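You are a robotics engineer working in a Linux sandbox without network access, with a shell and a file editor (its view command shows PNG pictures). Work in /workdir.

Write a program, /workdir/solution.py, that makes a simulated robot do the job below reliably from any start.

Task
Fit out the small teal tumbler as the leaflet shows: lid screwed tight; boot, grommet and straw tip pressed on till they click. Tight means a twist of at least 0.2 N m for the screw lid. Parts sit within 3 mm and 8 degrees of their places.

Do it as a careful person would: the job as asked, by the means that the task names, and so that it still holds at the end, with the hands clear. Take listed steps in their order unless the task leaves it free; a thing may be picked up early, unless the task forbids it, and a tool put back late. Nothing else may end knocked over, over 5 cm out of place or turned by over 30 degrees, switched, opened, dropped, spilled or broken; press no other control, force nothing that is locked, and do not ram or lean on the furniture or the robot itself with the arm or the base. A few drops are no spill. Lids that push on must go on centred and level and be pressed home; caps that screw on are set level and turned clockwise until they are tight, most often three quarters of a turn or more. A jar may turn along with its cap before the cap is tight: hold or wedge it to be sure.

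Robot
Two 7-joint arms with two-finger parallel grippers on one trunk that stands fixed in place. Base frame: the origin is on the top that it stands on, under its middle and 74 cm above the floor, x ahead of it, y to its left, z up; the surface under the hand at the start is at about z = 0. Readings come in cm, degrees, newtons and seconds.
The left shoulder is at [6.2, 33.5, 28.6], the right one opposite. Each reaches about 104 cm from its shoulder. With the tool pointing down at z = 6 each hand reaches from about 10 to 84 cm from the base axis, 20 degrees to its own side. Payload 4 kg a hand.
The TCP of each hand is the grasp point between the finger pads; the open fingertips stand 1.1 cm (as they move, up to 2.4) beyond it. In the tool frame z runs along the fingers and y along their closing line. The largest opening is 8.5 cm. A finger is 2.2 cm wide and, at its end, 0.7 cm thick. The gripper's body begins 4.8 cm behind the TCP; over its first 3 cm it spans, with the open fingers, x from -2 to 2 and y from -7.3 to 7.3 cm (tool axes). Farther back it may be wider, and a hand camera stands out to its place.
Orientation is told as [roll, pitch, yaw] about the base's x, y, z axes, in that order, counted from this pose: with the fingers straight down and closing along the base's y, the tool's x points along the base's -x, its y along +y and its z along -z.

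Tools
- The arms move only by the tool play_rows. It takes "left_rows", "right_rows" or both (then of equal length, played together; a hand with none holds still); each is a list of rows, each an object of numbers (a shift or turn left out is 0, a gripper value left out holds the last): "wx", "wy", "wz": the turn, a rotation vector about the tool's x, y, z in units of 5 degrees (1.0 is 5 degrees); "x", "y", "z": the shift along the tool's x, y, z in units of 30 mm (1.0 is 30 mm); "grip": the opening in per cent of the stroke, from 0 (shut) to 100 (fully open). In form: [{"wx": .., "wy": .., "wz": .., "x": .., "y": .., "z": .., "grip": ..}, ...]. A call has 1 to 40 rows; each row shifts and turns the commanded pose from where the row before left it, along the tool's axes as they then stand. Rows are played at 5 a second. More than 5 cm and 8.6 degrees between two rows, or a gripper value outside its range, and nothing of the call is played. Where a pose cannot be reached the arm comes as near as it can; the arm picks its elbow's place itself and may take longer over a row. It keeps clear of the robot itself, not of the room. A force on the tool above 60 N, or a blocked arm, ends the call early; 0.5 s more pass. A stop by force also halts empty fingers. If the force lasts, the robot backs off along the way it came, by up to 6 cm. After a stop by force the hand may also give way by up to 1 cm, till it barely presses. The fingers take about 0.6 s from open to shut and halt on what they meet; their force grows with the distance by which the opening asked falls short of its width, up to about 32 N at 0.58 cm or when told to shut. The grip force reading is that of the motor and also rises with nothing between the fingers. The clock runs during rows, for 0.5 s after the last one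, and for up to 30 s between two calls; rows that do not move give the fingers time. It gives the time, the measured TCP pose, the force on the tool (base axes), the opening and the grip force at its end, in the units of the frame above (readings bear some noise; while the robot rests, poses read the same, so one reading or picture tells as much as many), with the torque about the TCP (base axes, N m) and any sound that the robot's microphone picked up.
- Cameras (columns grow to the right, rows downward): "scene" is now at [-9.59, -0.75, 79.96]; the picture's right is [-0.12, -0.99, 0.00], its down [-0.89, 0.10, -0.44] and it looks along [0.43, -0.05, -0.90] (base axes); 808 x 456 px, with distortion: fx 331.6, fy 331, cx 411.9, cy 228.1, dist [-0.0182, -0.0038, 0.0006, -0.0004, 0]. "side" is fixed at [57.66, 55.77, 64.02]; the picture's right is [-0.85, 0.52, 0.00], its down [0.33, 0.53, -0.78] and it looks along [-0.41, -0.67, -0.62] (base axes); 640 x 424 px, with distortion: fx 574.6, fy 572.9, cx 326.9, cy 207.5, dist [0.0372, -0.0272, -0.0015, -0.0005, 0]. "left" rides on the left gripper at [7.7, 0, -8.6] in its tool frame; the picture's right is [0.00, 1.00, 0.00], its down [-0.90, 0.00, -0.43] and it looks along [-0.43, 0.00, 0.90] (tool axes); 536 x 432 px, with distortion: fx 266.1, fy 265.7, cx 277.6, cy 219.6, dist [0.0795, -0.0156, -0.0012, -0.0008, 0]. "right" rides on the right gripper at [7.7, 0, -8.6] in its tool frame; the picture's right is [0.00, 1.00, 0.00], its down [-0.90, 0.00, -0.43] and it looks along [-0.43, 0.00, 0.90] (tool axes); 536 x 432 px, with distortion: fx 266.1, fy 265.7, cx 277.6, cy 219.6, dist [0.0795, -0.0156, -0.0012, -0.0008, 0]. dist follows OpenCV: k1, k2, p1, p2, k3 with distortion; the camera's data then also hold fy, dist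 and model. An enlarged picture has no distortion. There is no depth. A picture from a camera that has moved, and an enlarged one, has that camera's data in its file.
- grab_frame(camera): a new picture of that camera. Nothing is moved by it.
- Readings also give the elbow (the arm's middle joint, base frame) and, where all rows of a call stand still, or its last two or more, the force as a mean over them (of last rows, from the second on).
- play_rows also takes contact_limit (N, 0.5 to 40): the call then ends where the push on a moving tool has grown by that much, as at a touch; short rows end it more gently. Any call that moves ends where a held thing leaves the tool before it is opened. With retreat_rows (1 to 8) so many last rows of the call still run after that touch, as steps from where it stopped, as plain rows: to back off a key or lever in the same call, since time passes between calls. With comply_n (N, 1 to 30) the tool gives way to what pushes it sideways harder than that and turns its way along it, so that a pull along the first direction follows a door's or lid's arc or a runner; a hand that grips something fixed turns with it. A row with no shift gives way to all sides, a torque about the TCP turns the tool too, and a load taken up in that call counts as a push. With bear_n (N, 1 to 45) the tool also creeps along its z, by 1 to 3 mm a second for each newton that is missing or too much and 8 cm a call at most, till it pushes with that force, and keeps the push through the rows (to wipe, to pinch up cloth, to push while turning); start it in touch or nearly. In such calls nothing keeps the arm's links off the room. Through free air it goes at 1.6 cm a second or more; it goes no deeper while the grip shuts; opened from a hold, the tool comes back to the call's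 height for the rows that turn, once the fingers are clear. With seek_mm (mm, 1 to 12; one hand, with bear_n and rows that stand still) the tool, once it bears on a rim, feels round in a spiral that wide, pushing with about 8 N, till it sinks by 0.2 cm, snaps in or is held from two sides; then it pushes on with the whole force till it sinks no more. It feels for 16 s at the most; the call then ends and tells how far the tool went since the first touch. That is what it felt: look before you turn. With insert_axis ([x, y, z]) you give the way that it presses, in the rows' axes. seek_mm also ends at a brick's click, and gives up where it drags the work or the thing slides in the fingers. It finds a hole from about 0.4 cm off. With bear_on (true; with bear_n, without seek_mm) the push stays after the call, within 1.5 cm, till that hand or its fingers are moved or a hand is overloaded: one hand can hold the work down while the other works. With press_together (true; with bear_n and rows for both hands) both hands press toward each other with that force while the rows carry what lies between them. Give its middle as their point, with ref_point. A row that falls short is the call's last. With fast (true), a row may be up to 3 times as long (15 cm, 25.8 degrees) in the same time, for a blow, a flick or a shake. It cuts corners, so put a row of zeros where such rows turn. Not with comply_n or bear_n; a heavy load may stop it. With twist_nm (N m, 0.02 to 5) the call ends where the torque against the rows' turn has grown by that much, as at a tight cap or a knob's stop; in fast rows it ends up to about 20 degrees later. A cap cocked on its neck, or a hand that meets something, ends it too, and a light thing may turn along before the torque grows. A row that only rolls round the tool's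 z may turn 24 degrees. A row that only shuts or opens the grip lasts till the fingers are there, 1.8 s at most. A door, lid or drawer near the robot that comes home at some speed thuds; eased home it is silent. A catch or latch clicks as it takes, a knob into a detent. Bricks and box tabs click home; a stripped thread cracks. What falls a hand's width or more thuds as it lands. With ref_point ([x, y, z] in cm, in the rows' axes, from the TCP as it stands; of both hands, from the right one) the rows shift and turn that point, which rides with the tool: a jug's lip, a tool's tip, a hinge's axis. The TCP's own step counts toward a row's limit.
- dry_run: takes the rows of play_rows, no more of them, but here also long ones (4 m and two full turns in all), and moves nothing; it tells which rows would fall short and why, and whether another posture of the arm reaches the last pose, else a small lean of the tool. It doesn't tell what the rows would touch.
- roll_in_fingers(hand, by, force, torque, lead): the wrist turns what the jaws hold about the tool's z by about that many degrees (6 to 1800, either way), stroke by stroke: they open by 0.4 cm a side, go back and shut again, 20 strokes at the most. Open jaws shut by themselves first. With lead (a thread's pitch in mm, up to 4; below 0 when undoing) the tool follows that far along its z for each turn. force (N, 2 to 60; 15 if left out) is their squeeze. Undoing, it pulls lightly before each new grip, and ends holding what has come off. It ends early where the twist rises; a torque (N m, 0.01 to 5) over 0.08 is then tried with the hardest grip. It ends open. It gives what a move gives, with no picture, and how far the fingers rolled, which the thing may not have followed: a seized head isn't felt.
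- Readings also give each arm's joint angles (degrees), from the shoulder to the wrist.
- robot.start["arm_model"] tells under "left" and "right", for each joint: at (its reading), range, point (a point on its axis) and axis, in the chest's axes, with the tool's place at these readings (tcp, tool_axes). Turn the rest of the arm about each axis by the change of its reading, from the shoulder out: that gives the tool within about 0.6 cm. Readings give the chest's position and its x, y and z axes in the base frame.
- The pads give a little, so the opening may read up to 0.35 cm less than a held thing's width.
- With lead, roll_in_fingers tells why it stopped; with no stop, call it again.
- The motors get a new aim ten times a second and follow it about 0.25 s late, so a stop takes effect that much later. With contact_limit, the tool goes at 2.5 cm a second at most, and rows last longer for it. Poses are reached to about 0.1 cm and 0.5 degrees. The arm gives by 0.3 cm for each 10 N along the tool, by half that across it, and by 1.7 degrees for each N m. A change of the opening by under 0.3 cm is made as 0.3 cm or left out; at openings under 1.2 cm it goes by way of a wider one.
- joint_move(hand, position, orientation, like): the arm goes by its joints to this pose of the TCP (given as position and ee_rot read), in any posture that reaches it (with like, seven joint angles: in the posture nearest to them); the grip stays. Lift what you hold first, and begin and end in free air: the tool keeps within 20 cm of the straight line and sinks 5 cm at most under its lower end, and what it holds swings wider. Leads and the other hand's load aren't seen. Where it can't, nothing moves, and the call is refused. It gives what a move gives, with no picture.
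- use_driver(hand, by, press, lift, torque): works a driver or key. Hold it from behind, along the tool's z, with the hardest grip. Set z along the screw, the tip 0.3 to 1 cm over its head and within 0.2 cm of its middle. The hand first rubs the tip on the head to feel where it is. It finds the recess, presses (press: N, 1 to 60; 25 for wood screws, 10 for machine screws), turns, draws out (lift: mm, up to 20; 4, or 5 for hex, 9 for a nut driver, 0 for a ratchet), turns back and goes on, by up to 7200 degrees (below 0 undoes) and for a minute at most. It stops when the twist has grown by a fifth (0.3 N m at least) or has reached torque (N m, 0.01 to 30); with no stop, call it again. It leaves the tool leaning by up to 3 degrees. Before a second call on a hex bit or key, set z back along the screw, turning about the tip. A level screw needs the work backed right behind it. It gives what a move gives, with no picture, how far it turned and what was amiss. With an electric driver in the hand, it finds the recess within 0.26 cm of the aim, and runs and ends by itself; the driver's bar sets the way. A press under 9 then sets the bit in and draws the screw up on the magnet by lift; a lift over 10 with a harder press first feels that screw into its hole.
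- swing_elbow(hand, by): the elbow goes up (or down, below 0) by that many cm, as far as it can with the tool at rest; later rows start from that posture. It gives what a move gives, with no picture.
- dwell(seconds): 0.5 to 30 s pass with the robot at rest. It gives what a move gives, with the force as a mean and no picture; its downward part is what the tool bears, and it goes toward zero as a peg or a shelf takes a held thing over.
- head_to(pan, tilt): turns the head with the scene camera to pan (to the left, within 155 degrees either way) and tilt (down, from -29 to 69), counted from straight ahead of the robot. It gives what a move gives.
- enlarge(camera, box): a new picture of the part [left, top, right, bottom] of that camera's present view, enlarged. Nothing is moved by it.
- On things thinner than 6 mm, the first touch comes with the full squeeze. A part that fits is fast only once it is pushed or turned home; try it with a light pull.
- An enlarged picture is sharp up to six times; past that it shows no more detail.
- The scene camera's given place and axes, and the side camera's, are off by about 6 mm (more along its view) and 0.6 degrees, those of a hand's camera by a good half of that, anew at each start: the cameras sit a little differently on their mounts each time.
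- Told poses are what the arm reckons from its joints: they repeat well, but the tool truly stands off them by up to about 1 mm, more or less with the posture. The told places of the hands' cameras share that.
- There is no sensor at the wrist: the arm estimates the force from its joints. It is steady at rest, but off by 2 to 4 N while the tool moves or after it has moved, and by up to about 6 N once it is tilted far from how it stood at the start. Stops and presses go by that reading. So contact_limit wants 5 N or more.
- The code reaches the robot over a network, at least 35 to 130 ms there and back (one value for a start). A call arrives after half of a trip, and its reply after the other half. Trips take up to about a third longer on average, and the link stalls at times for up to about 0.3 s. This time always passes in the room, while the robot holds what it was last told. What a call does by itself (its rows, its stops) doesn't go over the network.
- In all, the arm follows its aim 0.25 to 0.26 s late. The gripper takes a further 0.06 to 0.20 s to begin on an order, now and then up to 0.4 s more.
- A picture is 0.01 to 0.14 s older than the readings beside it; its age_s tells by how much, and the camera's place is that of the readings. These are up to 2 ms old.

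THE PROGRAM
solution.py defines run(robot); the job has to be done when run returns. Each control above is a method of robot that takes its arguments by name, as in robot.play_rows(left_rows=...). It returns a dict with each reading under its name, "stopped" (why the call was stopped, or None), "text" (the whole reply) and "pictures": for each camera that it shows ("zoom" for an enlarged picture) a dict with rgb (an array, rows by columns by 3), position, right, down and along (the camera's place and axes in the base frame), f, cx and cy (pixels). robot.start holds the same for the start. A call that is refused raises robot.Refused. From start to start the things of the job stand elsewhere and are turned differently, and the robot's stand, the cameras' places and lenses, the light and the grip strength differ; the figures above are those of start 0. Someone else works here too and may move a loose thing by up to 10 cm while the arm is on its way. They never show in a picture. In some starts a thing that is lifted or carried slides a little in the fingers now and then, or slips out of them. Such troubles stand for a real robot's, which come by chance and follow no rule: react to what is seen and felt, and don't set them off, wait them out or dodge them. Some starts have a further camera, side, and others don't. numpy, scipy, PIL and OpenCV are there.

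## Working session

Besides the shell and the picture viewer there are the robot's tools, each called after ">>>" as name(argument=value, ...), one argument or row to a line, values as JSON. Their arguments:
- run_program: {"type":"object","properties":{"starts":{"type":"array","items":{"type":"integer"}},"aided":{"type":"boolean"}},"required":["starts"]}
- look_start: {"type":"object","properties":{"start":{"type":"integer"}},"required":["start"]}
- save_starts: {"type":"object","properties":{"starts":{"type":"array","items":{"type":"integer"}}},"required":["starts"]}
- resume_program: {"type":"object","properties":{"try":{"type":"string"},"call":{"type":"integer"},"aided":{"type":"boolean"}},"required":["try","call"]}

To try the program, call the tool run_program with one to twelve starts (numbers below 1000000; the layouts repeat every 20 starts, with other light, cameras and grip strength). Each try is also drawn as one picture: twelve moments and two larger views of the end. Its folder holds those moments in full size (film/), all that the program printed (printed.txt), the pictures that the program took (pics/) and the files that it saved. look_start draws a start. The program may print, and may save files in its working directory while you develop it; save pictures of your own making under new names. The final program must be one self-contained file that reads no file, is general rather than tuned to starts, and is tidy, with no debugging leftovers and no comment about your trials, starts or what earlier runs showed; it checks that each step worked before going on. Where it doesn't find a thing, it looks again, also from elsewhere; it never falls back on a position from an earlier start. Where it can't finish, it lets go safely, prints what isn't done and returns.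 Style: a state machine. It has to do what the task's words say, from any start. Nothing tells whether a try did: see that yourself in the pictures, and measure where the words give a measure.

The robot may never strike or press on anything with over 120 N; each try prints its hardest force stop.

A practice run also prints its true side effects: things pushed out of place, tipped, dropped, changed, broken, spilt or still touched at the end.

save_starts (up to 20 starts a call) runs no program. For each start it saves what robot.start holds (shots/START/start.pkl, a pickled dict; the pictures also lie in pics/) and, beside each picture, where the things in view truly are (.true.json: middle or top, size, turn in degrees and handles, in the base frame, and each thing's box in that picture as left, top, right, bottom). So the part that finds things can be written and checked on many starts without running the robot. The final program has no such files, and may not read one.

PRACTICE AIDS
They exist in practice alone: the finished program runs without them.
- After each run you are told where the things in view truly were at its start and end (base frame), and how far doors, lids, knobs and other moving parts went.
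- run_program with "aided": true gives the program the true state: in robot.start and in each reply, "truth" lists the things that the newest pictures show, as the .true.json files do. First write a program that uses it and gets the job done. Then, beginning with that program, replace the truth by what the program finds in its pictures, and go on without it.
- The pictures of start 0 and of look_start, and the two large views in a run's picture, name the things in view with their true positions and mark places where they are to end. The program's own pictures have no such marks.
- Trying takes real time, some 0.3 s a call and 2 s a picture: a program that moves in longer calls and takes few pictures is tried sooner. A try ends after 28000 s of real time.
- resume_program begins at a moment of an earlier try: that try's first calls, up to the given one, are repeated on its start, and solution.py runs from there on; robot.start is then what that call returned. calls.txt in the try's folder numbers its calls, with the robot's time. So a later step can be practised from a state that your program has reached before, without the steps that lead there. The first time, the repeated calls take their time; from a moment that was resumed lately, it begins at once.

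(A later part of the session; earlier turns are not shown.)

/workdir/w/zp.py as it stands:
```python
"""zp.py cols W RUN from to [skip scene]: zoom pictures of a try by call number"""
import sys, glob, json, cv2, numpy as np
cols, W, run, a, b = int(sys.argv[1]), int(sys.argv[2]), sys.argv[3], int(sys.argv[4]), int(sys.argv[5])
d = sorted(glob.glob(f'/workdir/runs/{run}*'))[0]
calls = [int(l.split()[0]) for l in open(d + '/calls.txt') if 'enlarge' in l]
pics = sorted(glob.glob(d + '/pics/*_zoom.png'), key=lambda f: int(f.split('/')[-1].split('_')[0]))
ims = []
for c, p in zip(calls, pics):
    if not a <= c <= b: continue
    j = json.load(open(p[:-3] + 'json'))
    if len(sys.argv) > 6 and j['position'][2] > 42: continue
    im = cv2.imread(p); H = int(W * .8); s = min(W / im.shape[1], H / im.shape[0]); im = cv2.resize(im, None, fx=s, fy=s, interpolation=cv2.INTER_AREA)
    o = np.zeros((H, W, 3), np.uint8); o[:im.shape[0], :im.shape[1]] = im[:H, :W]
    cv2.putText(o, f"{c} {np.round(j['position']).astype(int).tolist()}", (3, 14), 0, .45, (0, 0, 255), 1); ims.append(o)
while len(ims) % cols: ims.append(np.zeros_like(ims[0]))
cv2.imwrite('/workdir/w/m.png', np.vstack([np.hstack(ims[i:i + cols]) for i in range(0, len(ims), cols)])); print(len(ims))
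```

>>> run_program(
  starts=[712,713,714,715,716,717,718,719,724,728,731,735],
)

```text
start 712: the program ran to its end; ended at 765 s after 466 calls; force stops 0; side effects: none; picture: runs/062_start712/film.png
truly, at the start (base frame, cm): silicone boot middle [24.6, -0.7, 1.3], turned -91.0 degrees; ring handle middle [27.2, 12.4, 5.9], turned -65.0 degrees; seal ring middle [23.4, 21.6, 2.9], turned -65.0 degrees; drinking straw middle [29.2, -25.1, 9.1], turned -116.0 degrees; daisy topper middle [21.3, -16.2, 3.2], turned -116.0 degrees; small teal tumbler middle [35.5, 13.7, 4.6], turned -55.0 degrees; screw lid middle [35.2, -19.8, 2.8], turned -122.0 degrees; straw grommet middle [31.1, -9.8, 0.9], turned 31.0 degrees; straw tip middle [18.8, -21.1, 3.9], turned -116.0 degrees; tumbler leaflet middle [56.8, -0.9, 13.3], turned -91.0 degrees; lid parts board middle [26.7, -18.8, 1.7], turned -116.0 degrees; cup parts board middle [31.1, 18.3, 4.6], turned -65.0 degrees; mica tub middle [61.5, -62.0, 3.5], turned -74.0 degrees
truly, at the end (base frame, cm): silicone boot middle [24.5, -0.4, 1.3], turned -137.0 degrees; ring handle middle [23.2, -0.8, 8.4], turned -165.0 degrees; seal ring middle [24.5, -0.4, 12.9], turned -61.0 degrees; drinking straw middle [24.6, -0.6, 10.1], turned -136.0 degrees; daisy topper middle [24.6, -0.4, 15.3], turned -105.0 degrees; small teal tumbler middle [24.5, -0.4, 6.8], turned -143.0 degrees; screw lid middle [24.5, -0.4, 12.8], turned 119.0 degrees; straw grommet middle [24.5, -0.4, 14.0], turned 95.0 degrees; straw tip middle [24.6, -0.2, 19.4], turned -75.0 degrees
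tumbler: it slipped out of the fingers
The tumbler is fitted out.

start 713: the program ran to its end; ended at 701 s after 444 calls; force stops 0; side effects: none; picture: runs/062_start713/film.png
truly, at the start (base frame, cm): silicone boot middle [23.0, -0.5, 1.3], turned -86.0 degrees; ring handle middle [25.4, 15.1, 5.9], turned -98.0 degrees; seal ring middle [27.3, 24.8, 2.9], turned -98.0 degrees; drinking straw middle [29.9, -26.0, 9.1], turned -106.0 degrees; daisy topper middle [20.6, -18.6, 3.2], turned -106.0 degrees; small teal tumbler middle [34.5, 16.4, 4.6], turned 143.0 degrees; screw lid middle [35.3, -20.6, 2.8], turned 114.0 degrees; straw grommet middle [22.1, -13.4, 2.0], turned -106.0 degrees; straw tip middle [19.1, -23.9, 3.9], turned -106.0 degrees; tumbler leaflet middle [55.6, 1.3, 13.3], turned -89.0 degrees; lid parts board middle [26.4, -20.3, 1.7], turned -106.0 degrees; cup parts board middle [31.9, 17.9, 4.6], turned -98.0 degrees
truly, at the end (base frame, cm): silicone boot middle [23.5, 0.0, 1.3], turned -136.0 degrees; ring handle middle [22.1, -0.3, 8.4], turned -167.0 degrees; seal ring middle [23.5, 0.0, 12.9], turned -99.0 degrees; drinking straw middle [23.4, 0.0, 10.1], turned -137.0 degrees; daisy topper middle [23.5, -0.1, 15.3], turned -108.0 degrees; small teal tumbler middle [23.4, 0.0, 6.8], turned -141.0 degrees; screw lid middle [23.4, 0.0, 12.8], turned -2.0 degrees; straw grommet middle [23.4, 0.0, 14.0], turned -105.0 degrees; straw tip middle [23.4, 0.0, 19.4], turned -152.0 degrees
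The tumbler is fitted out.

start 714: the program ran to its end; ended at 775 s after 460 calls; force stops 0; side effects: none; picture: runs/062_start714/film.png
truly, at the start (base frame, cm): silicone boot middle [17.1, 11.8, 1.3], turned -70.0 degrees; ring handle middle [18.1, 27.8, 5.9], turned -90.0 degrees; seal ring middle [18.6, 37.7, 2.9], turned -90.0 degrees; drinking straw middle [26.0, -14.2, 9.1], turned -106.0 degrees; daisy topper middle [16.7, -6.8, 3.2], turned -106.0 degrees; small teal tumbler middle [31.1, 26.4, 4.6], turned -61.0 degrees; screw lid middle [30.0, -8.8, 2.8], turned -33.0 degrees; straw grommet middle [18.2, -1.5, 2.0], turned -106.0 degrees; straw tip middle [15.1, -12.1, 3.9], turned -106.0 degrees; tumbler leaflet middle [50.3, 10.3, 13.3], turned -88.0 degrees; lid parts board middle [22.4, -8.5, 1.7], turned -106.0 degrees; mica tub middle [57.5, 65.0, 3.5], turned -104.0 degrees; mica tub middle [55.5, 73.0, 3.5], turned -106.0 degrees; cup parts board middle [24.1, 31.4, 4.6], turned -90.0 degrees
truly, at the end (base frame, cm): silicone boot middle [17.4, 11.8, 1.3], turned -114.0 degrees; ring handle middle [16.0, 11.2, 8.4], turned -153.0 degrees; seal ring middle [17.4, 11.8, 12.9], turned -80.0 degrees; drinking straw middle [17.3, 11.7, 10.1], turned -167.0 degrees; daisy topper middle [17.4, 11.8, 15.3], turned -154.0 degrees; small teal tumbler middle [17.4, 11.8, 6.8], turned 4.0 degrees; screw lid middle [17.4, 11.8, 12.8], turned -125.0 degrees; straw grommet middle [17.4, 11.8, 14.0], turned -48.0 degrees; straw tip middle [17.4, 11.7, 19.3], turned -164.0 degrees
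The tumbler is fitted out.

start 715: the program ran to its end; ended at 807 s after 512 calls; force stops 0; side effects: none; picture: runs/062_start715/film.png
truly, at the start (base frame, cm): silicone boot middle [23.5, 1.7, 1.3], turned -112.0 degrees; ring handle middle [26.7, 14.2, 5.9], turned -82.0 degrees; seal ring middle [25.8, 24.1, 2.9], turned -82.0 degrees; drinking straw middle [33.8, -23.5, 9.1], turned -94.0 degrees; daisy topper middle [23.2, -18.2, 3.2], turned -94.0 degrees; small teal tumbler middle [36.1, 19.7, 4.6], turned 91.0 degrees; screw lid middle [36.2, -11.9, 2.8], turned 176.0 degrees; straw grommet middle [22.9, -5.7, 0.8], turned 177.0 degrees; straw tip middle [22.8, -23.7, 3.9], turned -94.0 degrees; tumbler leaflet middle [56.0, -0.6, 13.3], turned -89.0 degrees; cup parts board middle [32.1, 18.7, 4.6], turned -82.0 degrees; mica tub middle [61.5, -62.0, 3.5], turned -74.0 degrees; lid parts board middle [29.2, -18.6, 1.7], turned -94.0 degrees
truly, at the end (base frame, cm): silicone boot middle [33.7, 2.8, 1.3], turned -125.0 degrees; ring handle middle [32.3, 2.4, 8.4], turned -165.0 degrees; seal ring middle [33.7, 2.8, 12.9], turned -142.0 degrees; drinking straw middle [33.7, 2.8, 10.1], turned -53.0 degrees; daisy topper middle [33.6, 2.8, 15.3], turned -105.0 degrees; small teal tumbler middle [33.7, 2.8, 6.8], turned 48.0 degrees; screw lid middle [33.7, 2.8, 12.8], turned 73.0 degrees; straw grommet middle [33.7, 2.8, 14.0], turned -112.0 degrees; straw tip middle [33.7, 2.8, 19.3], turned -59.0 degrees
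grommet: the fingers missed the grommet
The tumbler is fitted out.

start 716: the program ran to its end; ended at 1408 s after 804 calls; force stops 0; side effects: none; picture: runs/062_start716/film.png
truly, at the start (base frame, cm): silicone boot middle [25.0, -3.6, 1.3], turned -81.0 degrees; ring handle middle [22.5, 20.0, 5.9], turned -117.0 degrees; seal ring middle [27.4, 28.6, 2.9], turned -117.0 degrees; drinking straw middle [33.2, -23.3, 9.1], turned -89.0 degrees; daisy topper middle [22.2, -19.0, 3.2], turned -89.0 degrees; small teal tumbler middle [33.3, 14.3, 4.6], turned -22.0 degrees; screw lid middle [34.2, -11.9, 2.8], turned 17.0 degrees; straw grommet middle [22.1, -13.5, 2.0], turned -89.0 degrees; straw tip middle [22.3, -24.5, 3.9], turned -89.0 degrees; tumbler leaflet middle [56.4, -4.3, 13.3], turned -92.0 degrees; lid parts board middle [28.2, -18.9, 1.7], turned -89.0 degrees; cup parts board middle [29.5, 20.6, 4.6], turned -117.0 degrees; mica tub middle [61.5, -62.0, 3.5], turned -74.0 degrees
truly, at the end (base frame, cm): silicone boot middle [25.3, -3.3, 1.3], turned -80.0 degrees; ring handle middle [39.6, -0.3, 0.7], turned -150.0 degrees; seal ring middle [27.4, 28.6, 2.9], turned -117.0 degrees; drinking straw middle [33.2, -23.3, 9.1], turned -89.0 degrees; daisy topper middle [22.2, -19.0, 3.2], turned -89.0 degrees; small teal tumbler middle [25.3, -3.3, 6.8], turned 129.0 degrees; screw lid middle [34.2, -12.0, 2.8], turned 17.0 degrees; straw grommet middle [22.1, -13.5, 2.0], turned -89.0 degrees; straw tip middle [22.3, -24.5, 3.9], turned -89.0 degrees
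boot: no hand can take it where it lies
boot: no hand can get at it
tumbler: the fingers missed the tumbler
tumbler: the fingers missed the tumbler
tumbler: the fingers missed the tumbler
tumbler: the fingers missed the tumbler
tumbler: the fingers missed the tumbler
handle: it has moved
handle: it has moved
handle: the handle is not seen in the fingers
handle: the handle is not seen in the fingers
handle: it lies elsewhere
handle: it lies elsewhere
handle: the handle is not seen in the fingers
handle: the handle is not seen in the fingers
handle: it has moved
handle: the tumbler is not where it was
handle: the tumbler is not where it was
handle: the tumbler is not where it was
handle: the tumbler is not where it was
handle: the tumbler is not where it was
handle: the tumbler is not where it was
handle: the tumbler is not where it was
handle: it catches on the way in
handle: it catches on the way in
handle: it catches on the way in
handle: it catches on the way in
handle: it catches on the way in
handle: it catches on the way in
Not done: handle, seal, lid, grommet, straw, daisy, tip

start 717: the program ran to its end; ended at 696 s after 443 calls; force stops 0; side effects: none; picture: runs/062_start717/film.png
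truly, at the start (base frame, cm): silicone boot middle [29.3, -2.1, 1.3], turned -122.0 degrees; ring handle middle [27.8, 13.0, 5.9], turned -82.0 degrees; seal ring middle [26.9, 22.9, 2.9], turned -82.0 degrees; drinking straw middle [40.0, -23.5, 9.1], turned -82.0 degrees; daisy topper middle [28.5, -20.6, 3.2], turned -82.0 degrees; small teal tumbler middle [42.6, 11.1, 4.6], turned 29.0 degrees; screw lid middle [35.3, -24.4, 2.8], turned -87.0 degrees; straw grommet middle [27.7, -15.1, 2.0], turned -82.0 degrees; straw tip middle [29.3, -26.0, 3.9], turned -82.0 degrees; tumbler leaflet middle [61.9, 1.8, 13.3], turned -90.0 degrees; mica tub middle [66.5, -62.0, 3.5], turned -74.0 degrees; cup parts board middle [33.3, 17.5, 4.6], turned -82.0 degrees; lid parts board middle [34.4, -19.7, 1.7], turned -82.0 degrees
truly, at the end (base frame, cm): silicone boot middle [30.1, -2.2, 1.3], turned -167.0 degrees; ring handle middle [28.7, -2.5, 8.4], turned -165.0 degrees; seal ring middle [30.1, -2.2, 12.9], turned -114.0 degrees; drinking straw middle [30.1, -2.1, 10.1], turned -80.0 degrees; daisy topper middle [30.2, -2.2, 15.3], turned -46.0 degrees; small teal tumbler middle [30.1, -2.2, 6.8], turned -135.0 degrees; screw lid middle [30.1, -2.2, 12.8], turned 141.0 degrees; straw grommet middle [30.1, -2.2, 14.0], turned -104.0 degrees; straw tip middle [30.2, -2.2, 19.3], turned -122.0 degrees
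The tumbler is fitted out.

start 718: the program ran to its end; ended at 681 s after 454 calls; force stops 0; side effects: none; picture: runs/062_start718/film.png
truly, at the start (base frame, cm): silicone boot middle [30.8, -1.5, 1.3], turned -94.0 degrees; ring handle middle [31.5, 11.0, 5.9], turned -86.0 degrees; seal ring middle [31.3, 20.9, 2.9], turned -86.0 degrees; drinking straw middle [35.6, -28.8, 9.1], turned -105.0 degrees; daisy topper middle [26.2, -21.6, 3.2], turned -105.0 degrees; small teal tumbler middle [41.3, 12.0, 4.6], turned -70.0 degrees; screw lid middle [34.7, -17.6, 2.8], turned 107.0 degrees; straw grommet middle [27.7, -16.3, 2.0], turned -105.0 degrees; straw tip middle [24.7, -26.9, 3.9], turned -105.0 degrees; tumbler leaflet middle [60.8, -6.3, 13.3], turned -91.0 degrees; lid parts board middle [32.0, -23.2, 1.7], turned -105.0 degrees; cup parts board middle [37.2, 15.1, 4.6], turned -86.0 degrees
truly, at the end (base frame, cm): silicone boot middle [31.4, -1.7, 1.3], turned -143.0 degrees; ring handle middle [30.0, -2.1, 8.4], turned -168.0 degrees; seal ring middle [31.4, -1.7, 12.9], turned 167.0 degrees; drinking straw middle [31.3, -1.7, 10.1], turned -15.0 degrees; daisy topper middle [31.4, -1.7, 15.3], turned -106.0 degrees; small teal tumbler middle [31.4, -1.7, 6.8], turned -168.0 degrees; screw lid middle [31.4, -1.7, 12.8], turned -43.0 degrees; straw grommet middle [31.4, -1.7, 14.0], turned -92.0 degrees; straw tip middle [31.5, -1.8, 19.3], turned -115.0 degrees
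seal: it catches on the way in
The tumbler is fitted out.

start 719: the program ran to its end; ended at 708 s after 447 calls; force stops 0; side effects: none; picture: runs/062_start719/film.png
truly, at the start (base frame, cm): silicone boot middle [25.6, -1.2, 1.3], turned -61.0 degrees; ring handle middle [21.0, 18.7, 5.9], turned -102.0 degrees; seal ring middle [23.6, 28.3, 2.9], turned -102.0 degrees; drinking straw middle [34.3, -23.5, 9.1], turned -89.0 degrees; daisy topper middle [23.2, -19.2, 3.2], turned -89.0 degrees; small teal tumbler middle [33.9, 14.5, 4.6], turned -57.0 degrees; screw lid middle [31.6, -11.9, 2.8], turned 166.0 degrees; straw grommet middle [23.1, -13.7, 2.0], turned -89.0 degrees; straw tip middle [23.3, -24.7, 3.9], turned -89.0 degrees; tumbler leaflet middle [54.3, 1.4, 13.3], turned -84.0 degrees; cup parts board middle [27.6, 21.1, 4.6], turned -102.0 degrees; lid parts board middle [29.2, -19.1, 1.7], turned -89.0 degrees
truly, at the end (base frame, cm): silicone boot middle [25.9, -1.2, 1.3], turned -107.0 degrees; ring handle middle [24.4, -1.6, 8.4], turned -165.0 degrees; seal ring middle [25.8, -1.3, 12.9], turned -104.0 degrees; drinking straw middle [25.8, -1.2, 10.1], turned -28.0 degrees; daisy topper middle [25.9, -1.2, 15.3], turned -105.0 degrees; small teal tumbler middle [25.9, -1.2, 6.8], turned -174.0 degrees; screw lid middle [25.9, -1.2, 12.8], turned 30.0 degrees; straw grommet middle [25.9, -1.2, 14.0], turned -134.0 degrees; straw tip middle [25.8, -1.2, 19.3], turned -131.0 degrees
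straw: it catches on the way in
The tumbler is fitted out.

start 724: the program ran to its end; ended at 656 s after 426 calls; force stops 0; side effects: none; picture: runs/062_start724/film.png
truly, at the start (base frame, cm): silicone boot middle [24.0, -10.6, 1.3], turned -70.0 degrees; ring handle middle [23.5, 5.2, 5.9], turned -87.0 degrees; seal ring middle [23.5, 15.1, 2.9], turned -87.0 degrees; drinking straw middle [34.9, -33.8, 9.1], turned -85.0 degrees; daisy topper middle [23.6, -30.3, 3.2], turned -85.0 degrees; small teal tumbler middle [32.6, 11.7, 4.6], turned -78.0 degrees; screw lid middle [31.8, -19.7, 2.4], turned 68.0 degrees; straw grommet middle [25.7, -19.9, 0.8], turned -159.0 degrees; straw tip middle [24.0, -35.8, 3.9], turned -85.0 degrees; tumbler leaflet middle [53.2, -10.1, 13.3], turned -91.0 degrees; cup parts board middle [29.3, 9.1, 4.6], turned -87.0 degrees; lid parts board middle [29.6, -29.8, 1.7], turned -85.0 degrees; mica tub middle [61.5, -72.0, 3.5], turned -74.0 degrees
truly, at the end (base frame, cm): silicone boot middle [24.5, -11.2, 1.3], turned -115.0 degrees; ring handle middle [23.1, -11.5, 8.4], turned -165.0 degrees; seal ring middle [24.5, -11.2, 12.9], turned -161.0 degrees; drinking straw middle [24.5, -11.1, 10.1], turned -70.0 degrees; daisy topper middle [24.5, -11.2, 15.3], turned -104.0 degrees; small teal tumbler middle [24.5, -11.2, 6.8], turned 179.0 degrees; screw lid middle [24.5, -11.2, 12.8], turned -143.0 degrees; straw grommet middle [24.5, -11.2, 14.0], turned -136.0 degrees; straw tip middle [24.4, -11.3, 19.3], turned -35.0 degrees
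The tumbler is fitted out.

start 728: the program ran to its end; ended at 724 s after 452 calls; force stops 0; side effects: none; picture: runs/062_start728/film.png
truly, at the start (base frame, cm): silicone boot middle [22.8, 0.7, 1.3], turned -91.0 degrees; ring handle middle [22.0, 18.0, 5.9], turned -97.0 degrees; seal ring middle [23.7, 27.8, 2.9], turned -97.0 degrees; drinking straw middle [31.3, -25.1, 9.1], turned -95.0 degrees; daisy topper middle [20.7, -19.6, 3.2], turned -95.0 degrees; small teal tumbler middle [37.3, 25.7, 4.6], turned -107.0 degrees; screw lid middle [33.7, -20.4, 2.8], turned 173.0 degrees; straw grommet middle [22.6, -9.8, 1.0], turned -62.0 degrees; straw tip middle [20.2, -25.1, 3.9], turned -95.0 degrees; tumbler leaflet middle [53.1, -4.6, 13.3], turned -88.0 degrees; lid parts board middle [26.7, -20.1, 1.7], turned -95.0 degrees; cup parts board middle [28.4, 20.9, 4.6], turned -97.0 degrees
truly, at the end (base frame, cm): silicone boot middle [17.6, 6.0, 1.3], turned -145.0 degrees; ring handle middle [16.1, 5.7, 8.4], turned -167.0 degrees; seal ring middle [17.6, 6.0, 12.9], turned 171.0 degrees; drinking straw middle [17.7, 6.0, 10.1], turned -123.0 degrees; daisy topper middle [17.6, 5.9, 15.3], turned -106.0 degrees; small teal tumbler middle [17.6, 6.0, 6.8], turned 30.0 degrees; screw lid middle [17.6, 6.0, 12.8], turned 23.0 degrees; straw grommet middle [17.6, 6.0, 14.0], turned -89.0 degrees; straw tip middle [17.6, 6.0, 19.3], turned -170.0 degrees
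boot: it has moved
The tumbler is fitted out.

start 731: the program ran to its end; ended at 844 s after 519 calls; force stops 0; side effects: none; picture: runs/062_start731/film.png
truly, at the start (base frame, cm): silicone boot middle [23.2, -6.4, 1.3], turned -63.0 degrees; ring handle middle [24.9, 8.0, 5.9], turned -79.0 degrees; seal ring middle [23.6, 17.8, 2.9], turned -79.0 degrees; drinking straw middle [30.2, -31.5, 9.1], turned -100.0 degrees; daisy topper middle [20.1, -25.3, 3.2], turned -100.0 degrees; small teal tumbler middle [36.8, 21.1, 4.6], turned -108.0 degrees; screw lid middle [33.9, -19.6, 2.8], turned -175.0 degrees; straw grommet middle [24.1, -15.6, 0.9], turned -32.0 degrees; straw tip middle [19.2, -30.7, 3.9], turned -100.0 degrees; tumbler leaflet middle [56.6, -5.5, 13.3], turned -91.0 degrees; mica tub middle [61.5, -67.0, 3.5], turned -74.0 degrees; cup parts board middle [30.2, 12.7, 4.6], turned -79.0 degrees; lid parts board middle [26.1, -26.3, 1.7], turned -100.0 degrees
truly, at the end (base frame, cm): silicone boot middle [30.4, -4.1, 1.3], turned -125.0 degrees; ring handle middle [29.0, -4.5, 8.4], turned -168.0 degrees; seal ring middle [30.4, -4.1, 12.9], turned -93.0 degrees; drinking straw middle [30.3, -4.1, 10.1], turned -53.0 degrees; daisy topper middle [30.4, -4.1, 15.3], turned -108.0 degrees; small teal tumbler middle [30.4, -4.1, 6.8], turned -151.0 degrees; screw lid middle [30.4, -4.1, 12.8], turned 96.0 degrees; straw grommet middle [30.4, -4.1, 14.0], turned -110.0 degrees; straw tip middle [30.4, -4.1, 19.3], turned -51.0 degrees
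The tumbler is fitted out.

start 735: the program ran to its end; ended at 797 s after 500 calls; force stops 0; side effects: none; picture: runs/062_start735/film.png
truly, at the start (base frame, cm): silicone boot middle [23.5, 1.7, 1.3], turned -112.0 degrees; ring handle middle [26.7, 14.2, 5.9], turned -82.0 degrees; seal ring middle [25.8, 24.1, 2.9], turned -82.0 degrees; drinking straw middle [33.8, -23.5, 9.1], turned -94.0 degrees; daisy topper middle [23.2, -18.2, 3.2], turned -94.0 degrees; small teal tumbler middle [36.1, 19.7, 4.6], turned 91.0 degrees; screw lid middle [36.2, -11.9, 2.8], turned 176.0 degrees; straw grommet middle [22.9, -5.7, 0.8], turned 177.0 degrees; straw tip middle [22.8, -23.7, 3.9], turned -94.0 degrees; tumbler leaflet middle [56.0, -0.6, 13.3], turned -89.0 degrees; cup parts board middle [32.1, 18.7, 4.6], turned -82.0 degrees; lid parts board middle [29.2, -18.6, 1.7], turned -94.0 degrees
truly, at the end (base frame, cm): silicone boot middle [33.1, 2.5, 1.3], turned -129.0 degrees; ring handle middle [31.6, 2.1, 8.4], turned -167.0 degrees; seal ring middle [33.1, 2.5, 12.9], turned -114.0 degrees; drinking straw middle [33.2, 2.6, 10.1], turned -99.0 degrees; daisy topper middle [33.1, 2.5, 15.3], turned -44.0 degrees; small teal tumbler middle [33.1, 2.5, 6.8], turned 149.0 degrees; screw lid middle [33.1, 2.5, 12.8], turned 25.0 degrees; straw grommet middle [33.1, 2.5, 14.0], turned 52.0 degrees; straw tip middle [33.1, 2.5, 19.4], turned -28.0 degrees
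grommet: it has moved
The tumbler is fitted out.
```

```bash
cd /workdir && python3 w/zp.py 4 400 062_start716 0 45 && cp w/m.png w/a.png; ls runs/062_start716/pics | head -30; head -70 runs/062_start716/calls.txt | awk '{printf "%s:%s ", $1,$4}'
```

```text
20
000_left.json
000_left.png
000_right.json
000_right.png
000_scene.json
000_scene.png
000_side.json
000_side.png
010_left.json
010_left.png
012_zoom.json
012_zoom.png
014_zoom.json
014_zoom.png
016_zoom.json
016_zoom.png
017_right.json
017_right.png
020_zoom.json
020_zoom.png
022_zoom.json
022_zoom.png
024_zoom.json
024_zoom.png
026_scene.json
026_scene.png
027_zoom.json
027_zoom.png
028_zoom.json
028_zoom.png
1:joint_move 2:joint_move 3:joint_move 4:joint_move 5:joint_move 6:joint_move 7:grab_frame 8:play_rows 9:enlarge 10:play_rows 11:enlarge 12:play_rows 13:enlarge 14:grab_frame 15:play_rows 16:enlarge 17:play_rows 18:enlarge 19:play_rows 20:enlarge 21:head_to 22:grab_frame 23:enlarge 24:enlarge 25:enlarge 26:enlarge 27:enlarge 28:joint_move 29:joint_move 30:joint_move 31:play_rows 32:enlarge 33:play_rows 34:play_rows 35:joint_move 36:joint_move 37:joint_move 38:head_to 39:grab_frame 40:enlarge 41:enlarge 42:enlarge 43:enlarge 44:enlarge 45:joint_move 46:joint_move 47:joint_move 48:play_rows 49:enlarge 50:joint_move 51:play_rows 52:enlarge 53:play_rows 54:joint_move 55:joint_move 56:enlarge 57:play_rows 58:play_rows 59:play_rows 60:play_rows 61:enlarge 62:joint_move 63:joint_move 64:joint_move 65:joint_move 66:play_rows 67:joint_move 68:joint_move 69:joint_move 70:enlarge 
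```

View /workdir/w/a.png

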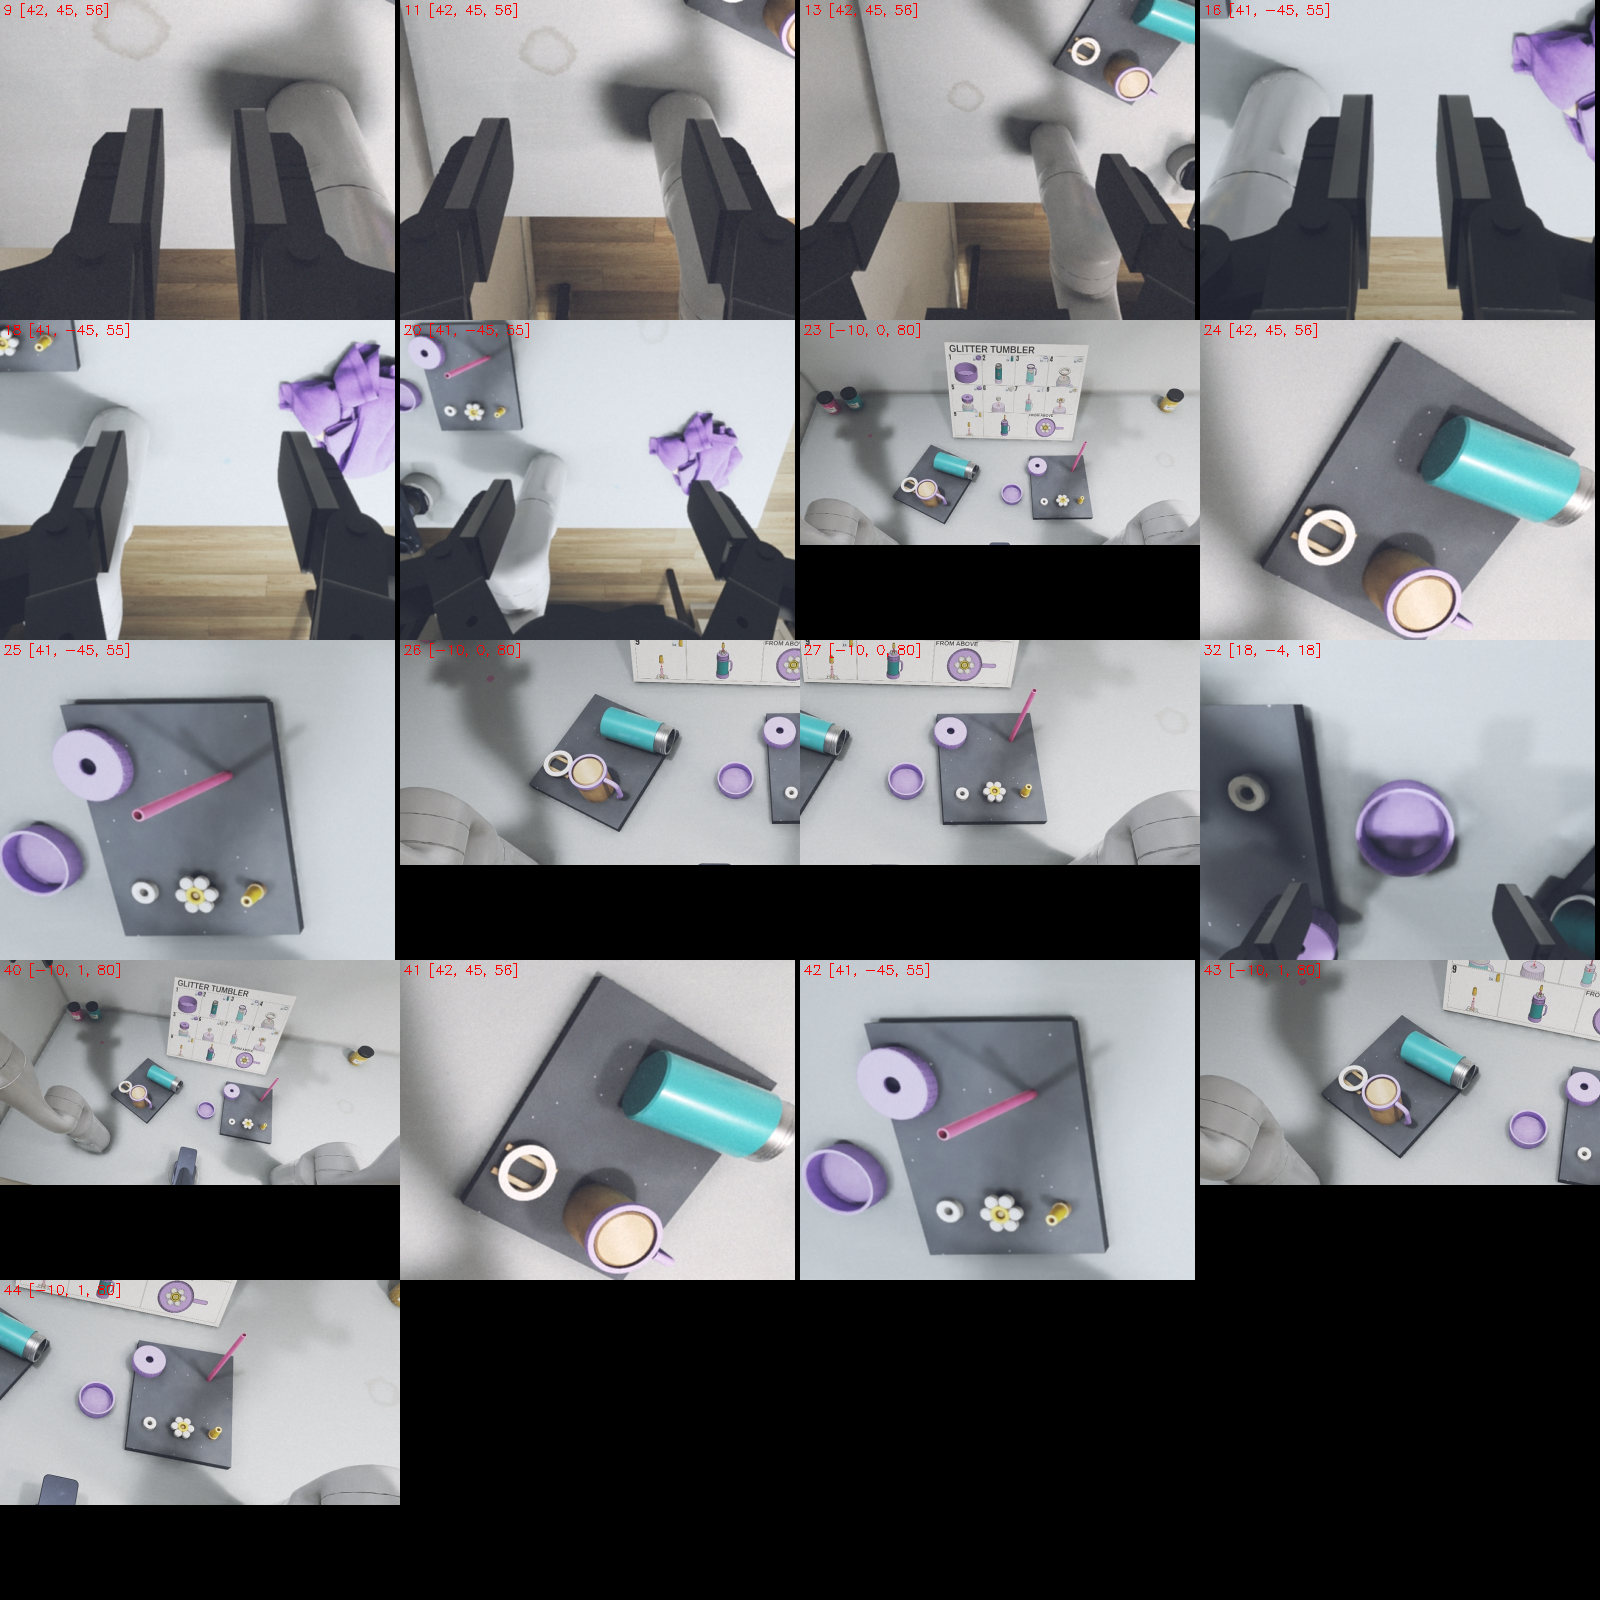

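```bash
cd /workdir; ls runs | tail -5; cat build.sh; wc -l src/*.py; grep -n "def calibrate" -A70 src/50_arm.py
```

```text
062_start719
062_start724
062_start728
062_start731
062_start735
#!/bin/bash
# build.sh [dev [RUN:CALL|- [stop expression] [extra file]]]
cd /workdir; cat src/*.py > solution.py
if [ "$1" = dev ]; then
  cat dev/harness.py >> solution.py
  if [ -n "$2" ] && [ "$2" != - ]; then
    f=$(ls -t runs/${2%:*}*/state_$(printf %04d ${2#*:})_*.pkl | head -1); echo $f
    python3 -c "import zlib,base64,sys; print('\n_RESUME =',base64.b64encode(zlib.compress(open('$f','rb').read())))" >> solution.py
  fi
  [ -n "$3" ] && printf '\n_STOP = """%s"""\n' "$3" >> solution.py
  [ -n "$4" ] && cat "$4" >> solution.py
fi
python3 -m py_compile solution.py && wc -l solution.py
    24 src/00_head.py
    90 src/10_geometry.py
   107 src/20_kinematics.py
   184 src/30_shapes.py
   219 src/40_vision.py
   196 src/42_things.py
   127 src/44_find.py
   325 src/46_room.py
   351 src/50_arm.py
   294 src/60_plans.py
   640 src/70_job.py
  2557 total
86:    def calibrate(self):
87-        """Finds how the hand camera truly sits, from the finger pads at three openings."""
88-        self.camera = Camera(self.link, self.side)
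89-        self.mount = inv(self.pose) @ self.camera.first_place
90-        pads = {}
91-        for opening in (1.5, 5., STROKE):
92-            edges = pad_edges(self.grip(opening)).moved(self.pose)
93-            corners = around(carry(edges.pose, edges.starts), 0.9)
94-            pads[self.camera.look(self.pose @ self.mount, corners, 3.)] = [edges]
95-        camera = next(iter(pads)).camera
96-        fit = Fit(pads, np.eye(4), list(pads), camera, (.3, .3, .35, .3, .3, .3)).search().polish().polish()
97-        if fit.score > 0.6:
98-            self.camera.error = inv(camera) @ inv(fit.pose) @ camera
99-
100-    def fingers(self):
101-        return moved(finger_blocks(self.opening), self.pose)
102-
103-    def look(self, points, zoom=3.):
104-        return self.camera.look(self.pose @ self.mount, points, zoom, self.fingers() + self.other.fingers())
105-
106-    def load(self):
107-        """The held part's bodies as they are now."""
108-        squash = np.diag([1., min(1., self.opening / self.grasp.width) if self.part.soft else 1., 1., 1.])
109-        return moved(self.part.bodies, self.pose @ squash @ self.hold)
110-
111-    def holds(self):
112-        """Do the fingers feel the part between them?"""
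113-        least = self.grasp.width * (0.5 if self.part.soft else 0.7) - 0.1
114-        return least < self.opening < self.grasp.width + 0.55
115-
116-    def see_hold(self, view, play=(.15, .08, .01)):
117-        """Measures how the part sits in the fingers: nearly as before, unless it is seen to have slid."""
118-        axes = self.pose @ shift(z=fingertip(self.opening) - 0.6)
119-        fit = Fit(self.load(), np.eye(4), [view], axes, (*play, 1., 1., 2.)).search().polish()
120-        for swing in (0, 25, -25, 50, -50):
121-            swung = axes @ turn('y', swing) @ inv(axes)
122-            slid = Fit(self.load(), swung, [view], axes, (.6, .15, .7, 5., 12., 8.)).search().polish()
123-            if slid.score > fit.score + (0.15 if swing else 0.08) and slid.support > 0.6 * fit.support:
124-                fit = slid
125-            if fit.score > 0.65:
126-                break
127-        if fit.score < 0.4:
128-            self.misses += 1
129-            raise Trouble(f'the {self.part.name} is not seen in the fingers')
130-        self.hold = inv(self.pose) @ fit.pose @ self.pose @ self.hold
131-
132-    def load_points(self):
133-        return around(carry(self.pose @ self.hold, self.part.hull), 0.8)
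134-
135-    # ---- planning
136-
137-    def tool_balls(self):
138-        """The hand with its load."""
139-        balls = hand_balls(self.opening)
140-        if self.part:
141-            balls = np.concatenate([balls, place_balls(self.hold, self.part.balls)])
142-        return balls
143-
144-    def body_balls(self):
145-        return np.concatenate([place_balls(self.pose, self.tool_balls()),
146-                               link_balls(self.side, self.joints)])
147-
148-    def link_gap(self, joints, solids):
149-        return gap_to_solids(link_balls(self.side, joints), solids + self.room.trunk(self.side))
150-
151-    def postures(self, poses, solids):
152-        """For each run of tool poses (n x m x 4 x 4): the best joints at its first pose, and
153-        the cost of going through it with that swing of the elbow."""
154-        joints = inverse(self.side, poses[:, :, None], SWINGS)
155-        cost = strain(joints).max(1) + ((SWINGS - 20) / 60) ** 2
156-        cost[np.abs(np.diff(joints, axis=1)).max((1, 3), initial=0) > 100] = np.inf
```

```bash
cd /workdir; cat w/lg.sh; cat runs/062_start716/printed.txt | head -60; head -50 runs/062_start716/calls.txt | cut -c1-200
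```

```text
#!/bin/bash
# lg.sh RUN [from] [to] [v]: compact log
d=$(ls -d /workdir/runs/$1* | head -1)
python3 - "$d/log.txt" "${2:-0}" "${3:-99999}" "${4:-}" <<'P'
import sys,re
f,a,b,v=sys.argv[1],int(sys.argv[2]),int(sys.argv[3]),sys.argv[4]; n=0
for l in open(f):
    l=l.rstrip(); m=re.match(r'  (\d+) ',l)
    if m: n=int(m[1])
    if not a<=n<=b: continue
    if m and 'v' not in v:
        if 'enlarge' in l: print(' ',n,'look',l.split()[2]); continue
        if not re.search(r'heard|reach|stop|force|touch|twist|block|grip0\.0|left the',l.split(' w=')[-1]+l[:22]): continue
    if m and ' joint ' in l and 'j' not in v and l.rstrip()[-1].isdigit(): continue
    if l.startswith('   after') and re.match(r'   after (next|recover|survey|prepare)',l): continue
    if l.startswith('== next') or 'fit review' in l and 'r' not in v or 'fit calibrate' in l or 'fit register' in l: continue
    l=re.sub(r"stopped in row (\d+).*",r"STOP\1",l).replace("{'contact_limit':","{c"); l=re.sub(r" age \d+| Mz=\S+","",l); l=re.sub(r'\[ +','[',l); l=re.sub(r' +\]',']',l); l=re.sub(r'(?<=\S) +',' ',l).replace(', ',',').replace("'",'')
    print(l[:260])
P
boot: no hand can take it where it lies
boot: no hand can get at it
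tumbler: the fingers missed the tumbler
tumbler: the fingers missed the tumbler
tumbler: the fingers missed the tumbler
tumbler: the fingers missed the tumbler
tumbler: the fingers missed the tumbler
handle: it has moved
handle: it has moved
handle: the handle is not seen in the fingers
handle: the handle is not seen in the fingers
handle: it lies elsewhere
handle: it lies elsewhere
handle: the handle is not seen in the fingers
handle: the handle is not seen in the fingers
handle: it has moved
handle: the tumbler is not where it was
handle: the tumbler is not where it was
handle: the tumbler is not where it was
handle: the tumbler is not where it was
handle: the tumbler is not where it was
handle: the tumbler is not where it was
handle: the tumbler is not where it was
handle: it catches on the way in
handle: it catches on the way in
handle: it catches on the way in
handle: it catches on the way in
handle: it catches on the way in
handle: it catches on the way in
Not done: handle, seal, lid, grommet, straw, daisy, tip
1 2.9 s joint_move
2 5.7 s joint_move
3 8.5 s joint_move
4 11.3 s joint_move
5 14.1 s joint_move
6 16.8 s joint_move
7 16.9 s grab_frame
8 18.4 s play_rows
9 18.5 s enlarge
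10 19.7 s play_rows
11 19.9 s enlarge
12 21.1 s play_rows
13 21.2 s enlarge
14 21.6 s grab_frame
15 23.2 s play_rows
16 23.4 s enlarge
17 24.6 s play_rows
18 24.7 s enlarge
19 26.0 s play_rows
20 26.1 s enlarge
21 27.8 s head_to
22 27.9 s grab_frame
23 28.0 s enlarge
24 29.1 s enlarge
25 29.3 s enlarge
26 30.1 s enlarge
27 30.3 s enlarge
28 43.3 s joint_move
29 46.0 s joint_move
30 48.6 s joint_move
31 49.4 s play_rows
32 49.5 s enlarge
33 52.4 s play_rows
34 53.2 s play_rows
35 56.0 s joint_move
36 58.6 s joint_move
37 61.2 s joint_move
38 62.5 s head_to
39 62.6 s grab_frame
40 62.7 s enlarge
41 63.1 s enlarge
42 63.2 s enlarge
43 63.4 s enlarge
44 63.6 s enlarge
45 76.9 s joint_move
46 79.7 s joint_move
47 82.5 s joint_move
48 83.3 s play_rows
49 83.5 s enlarge
50 87.5 s joint_move
```

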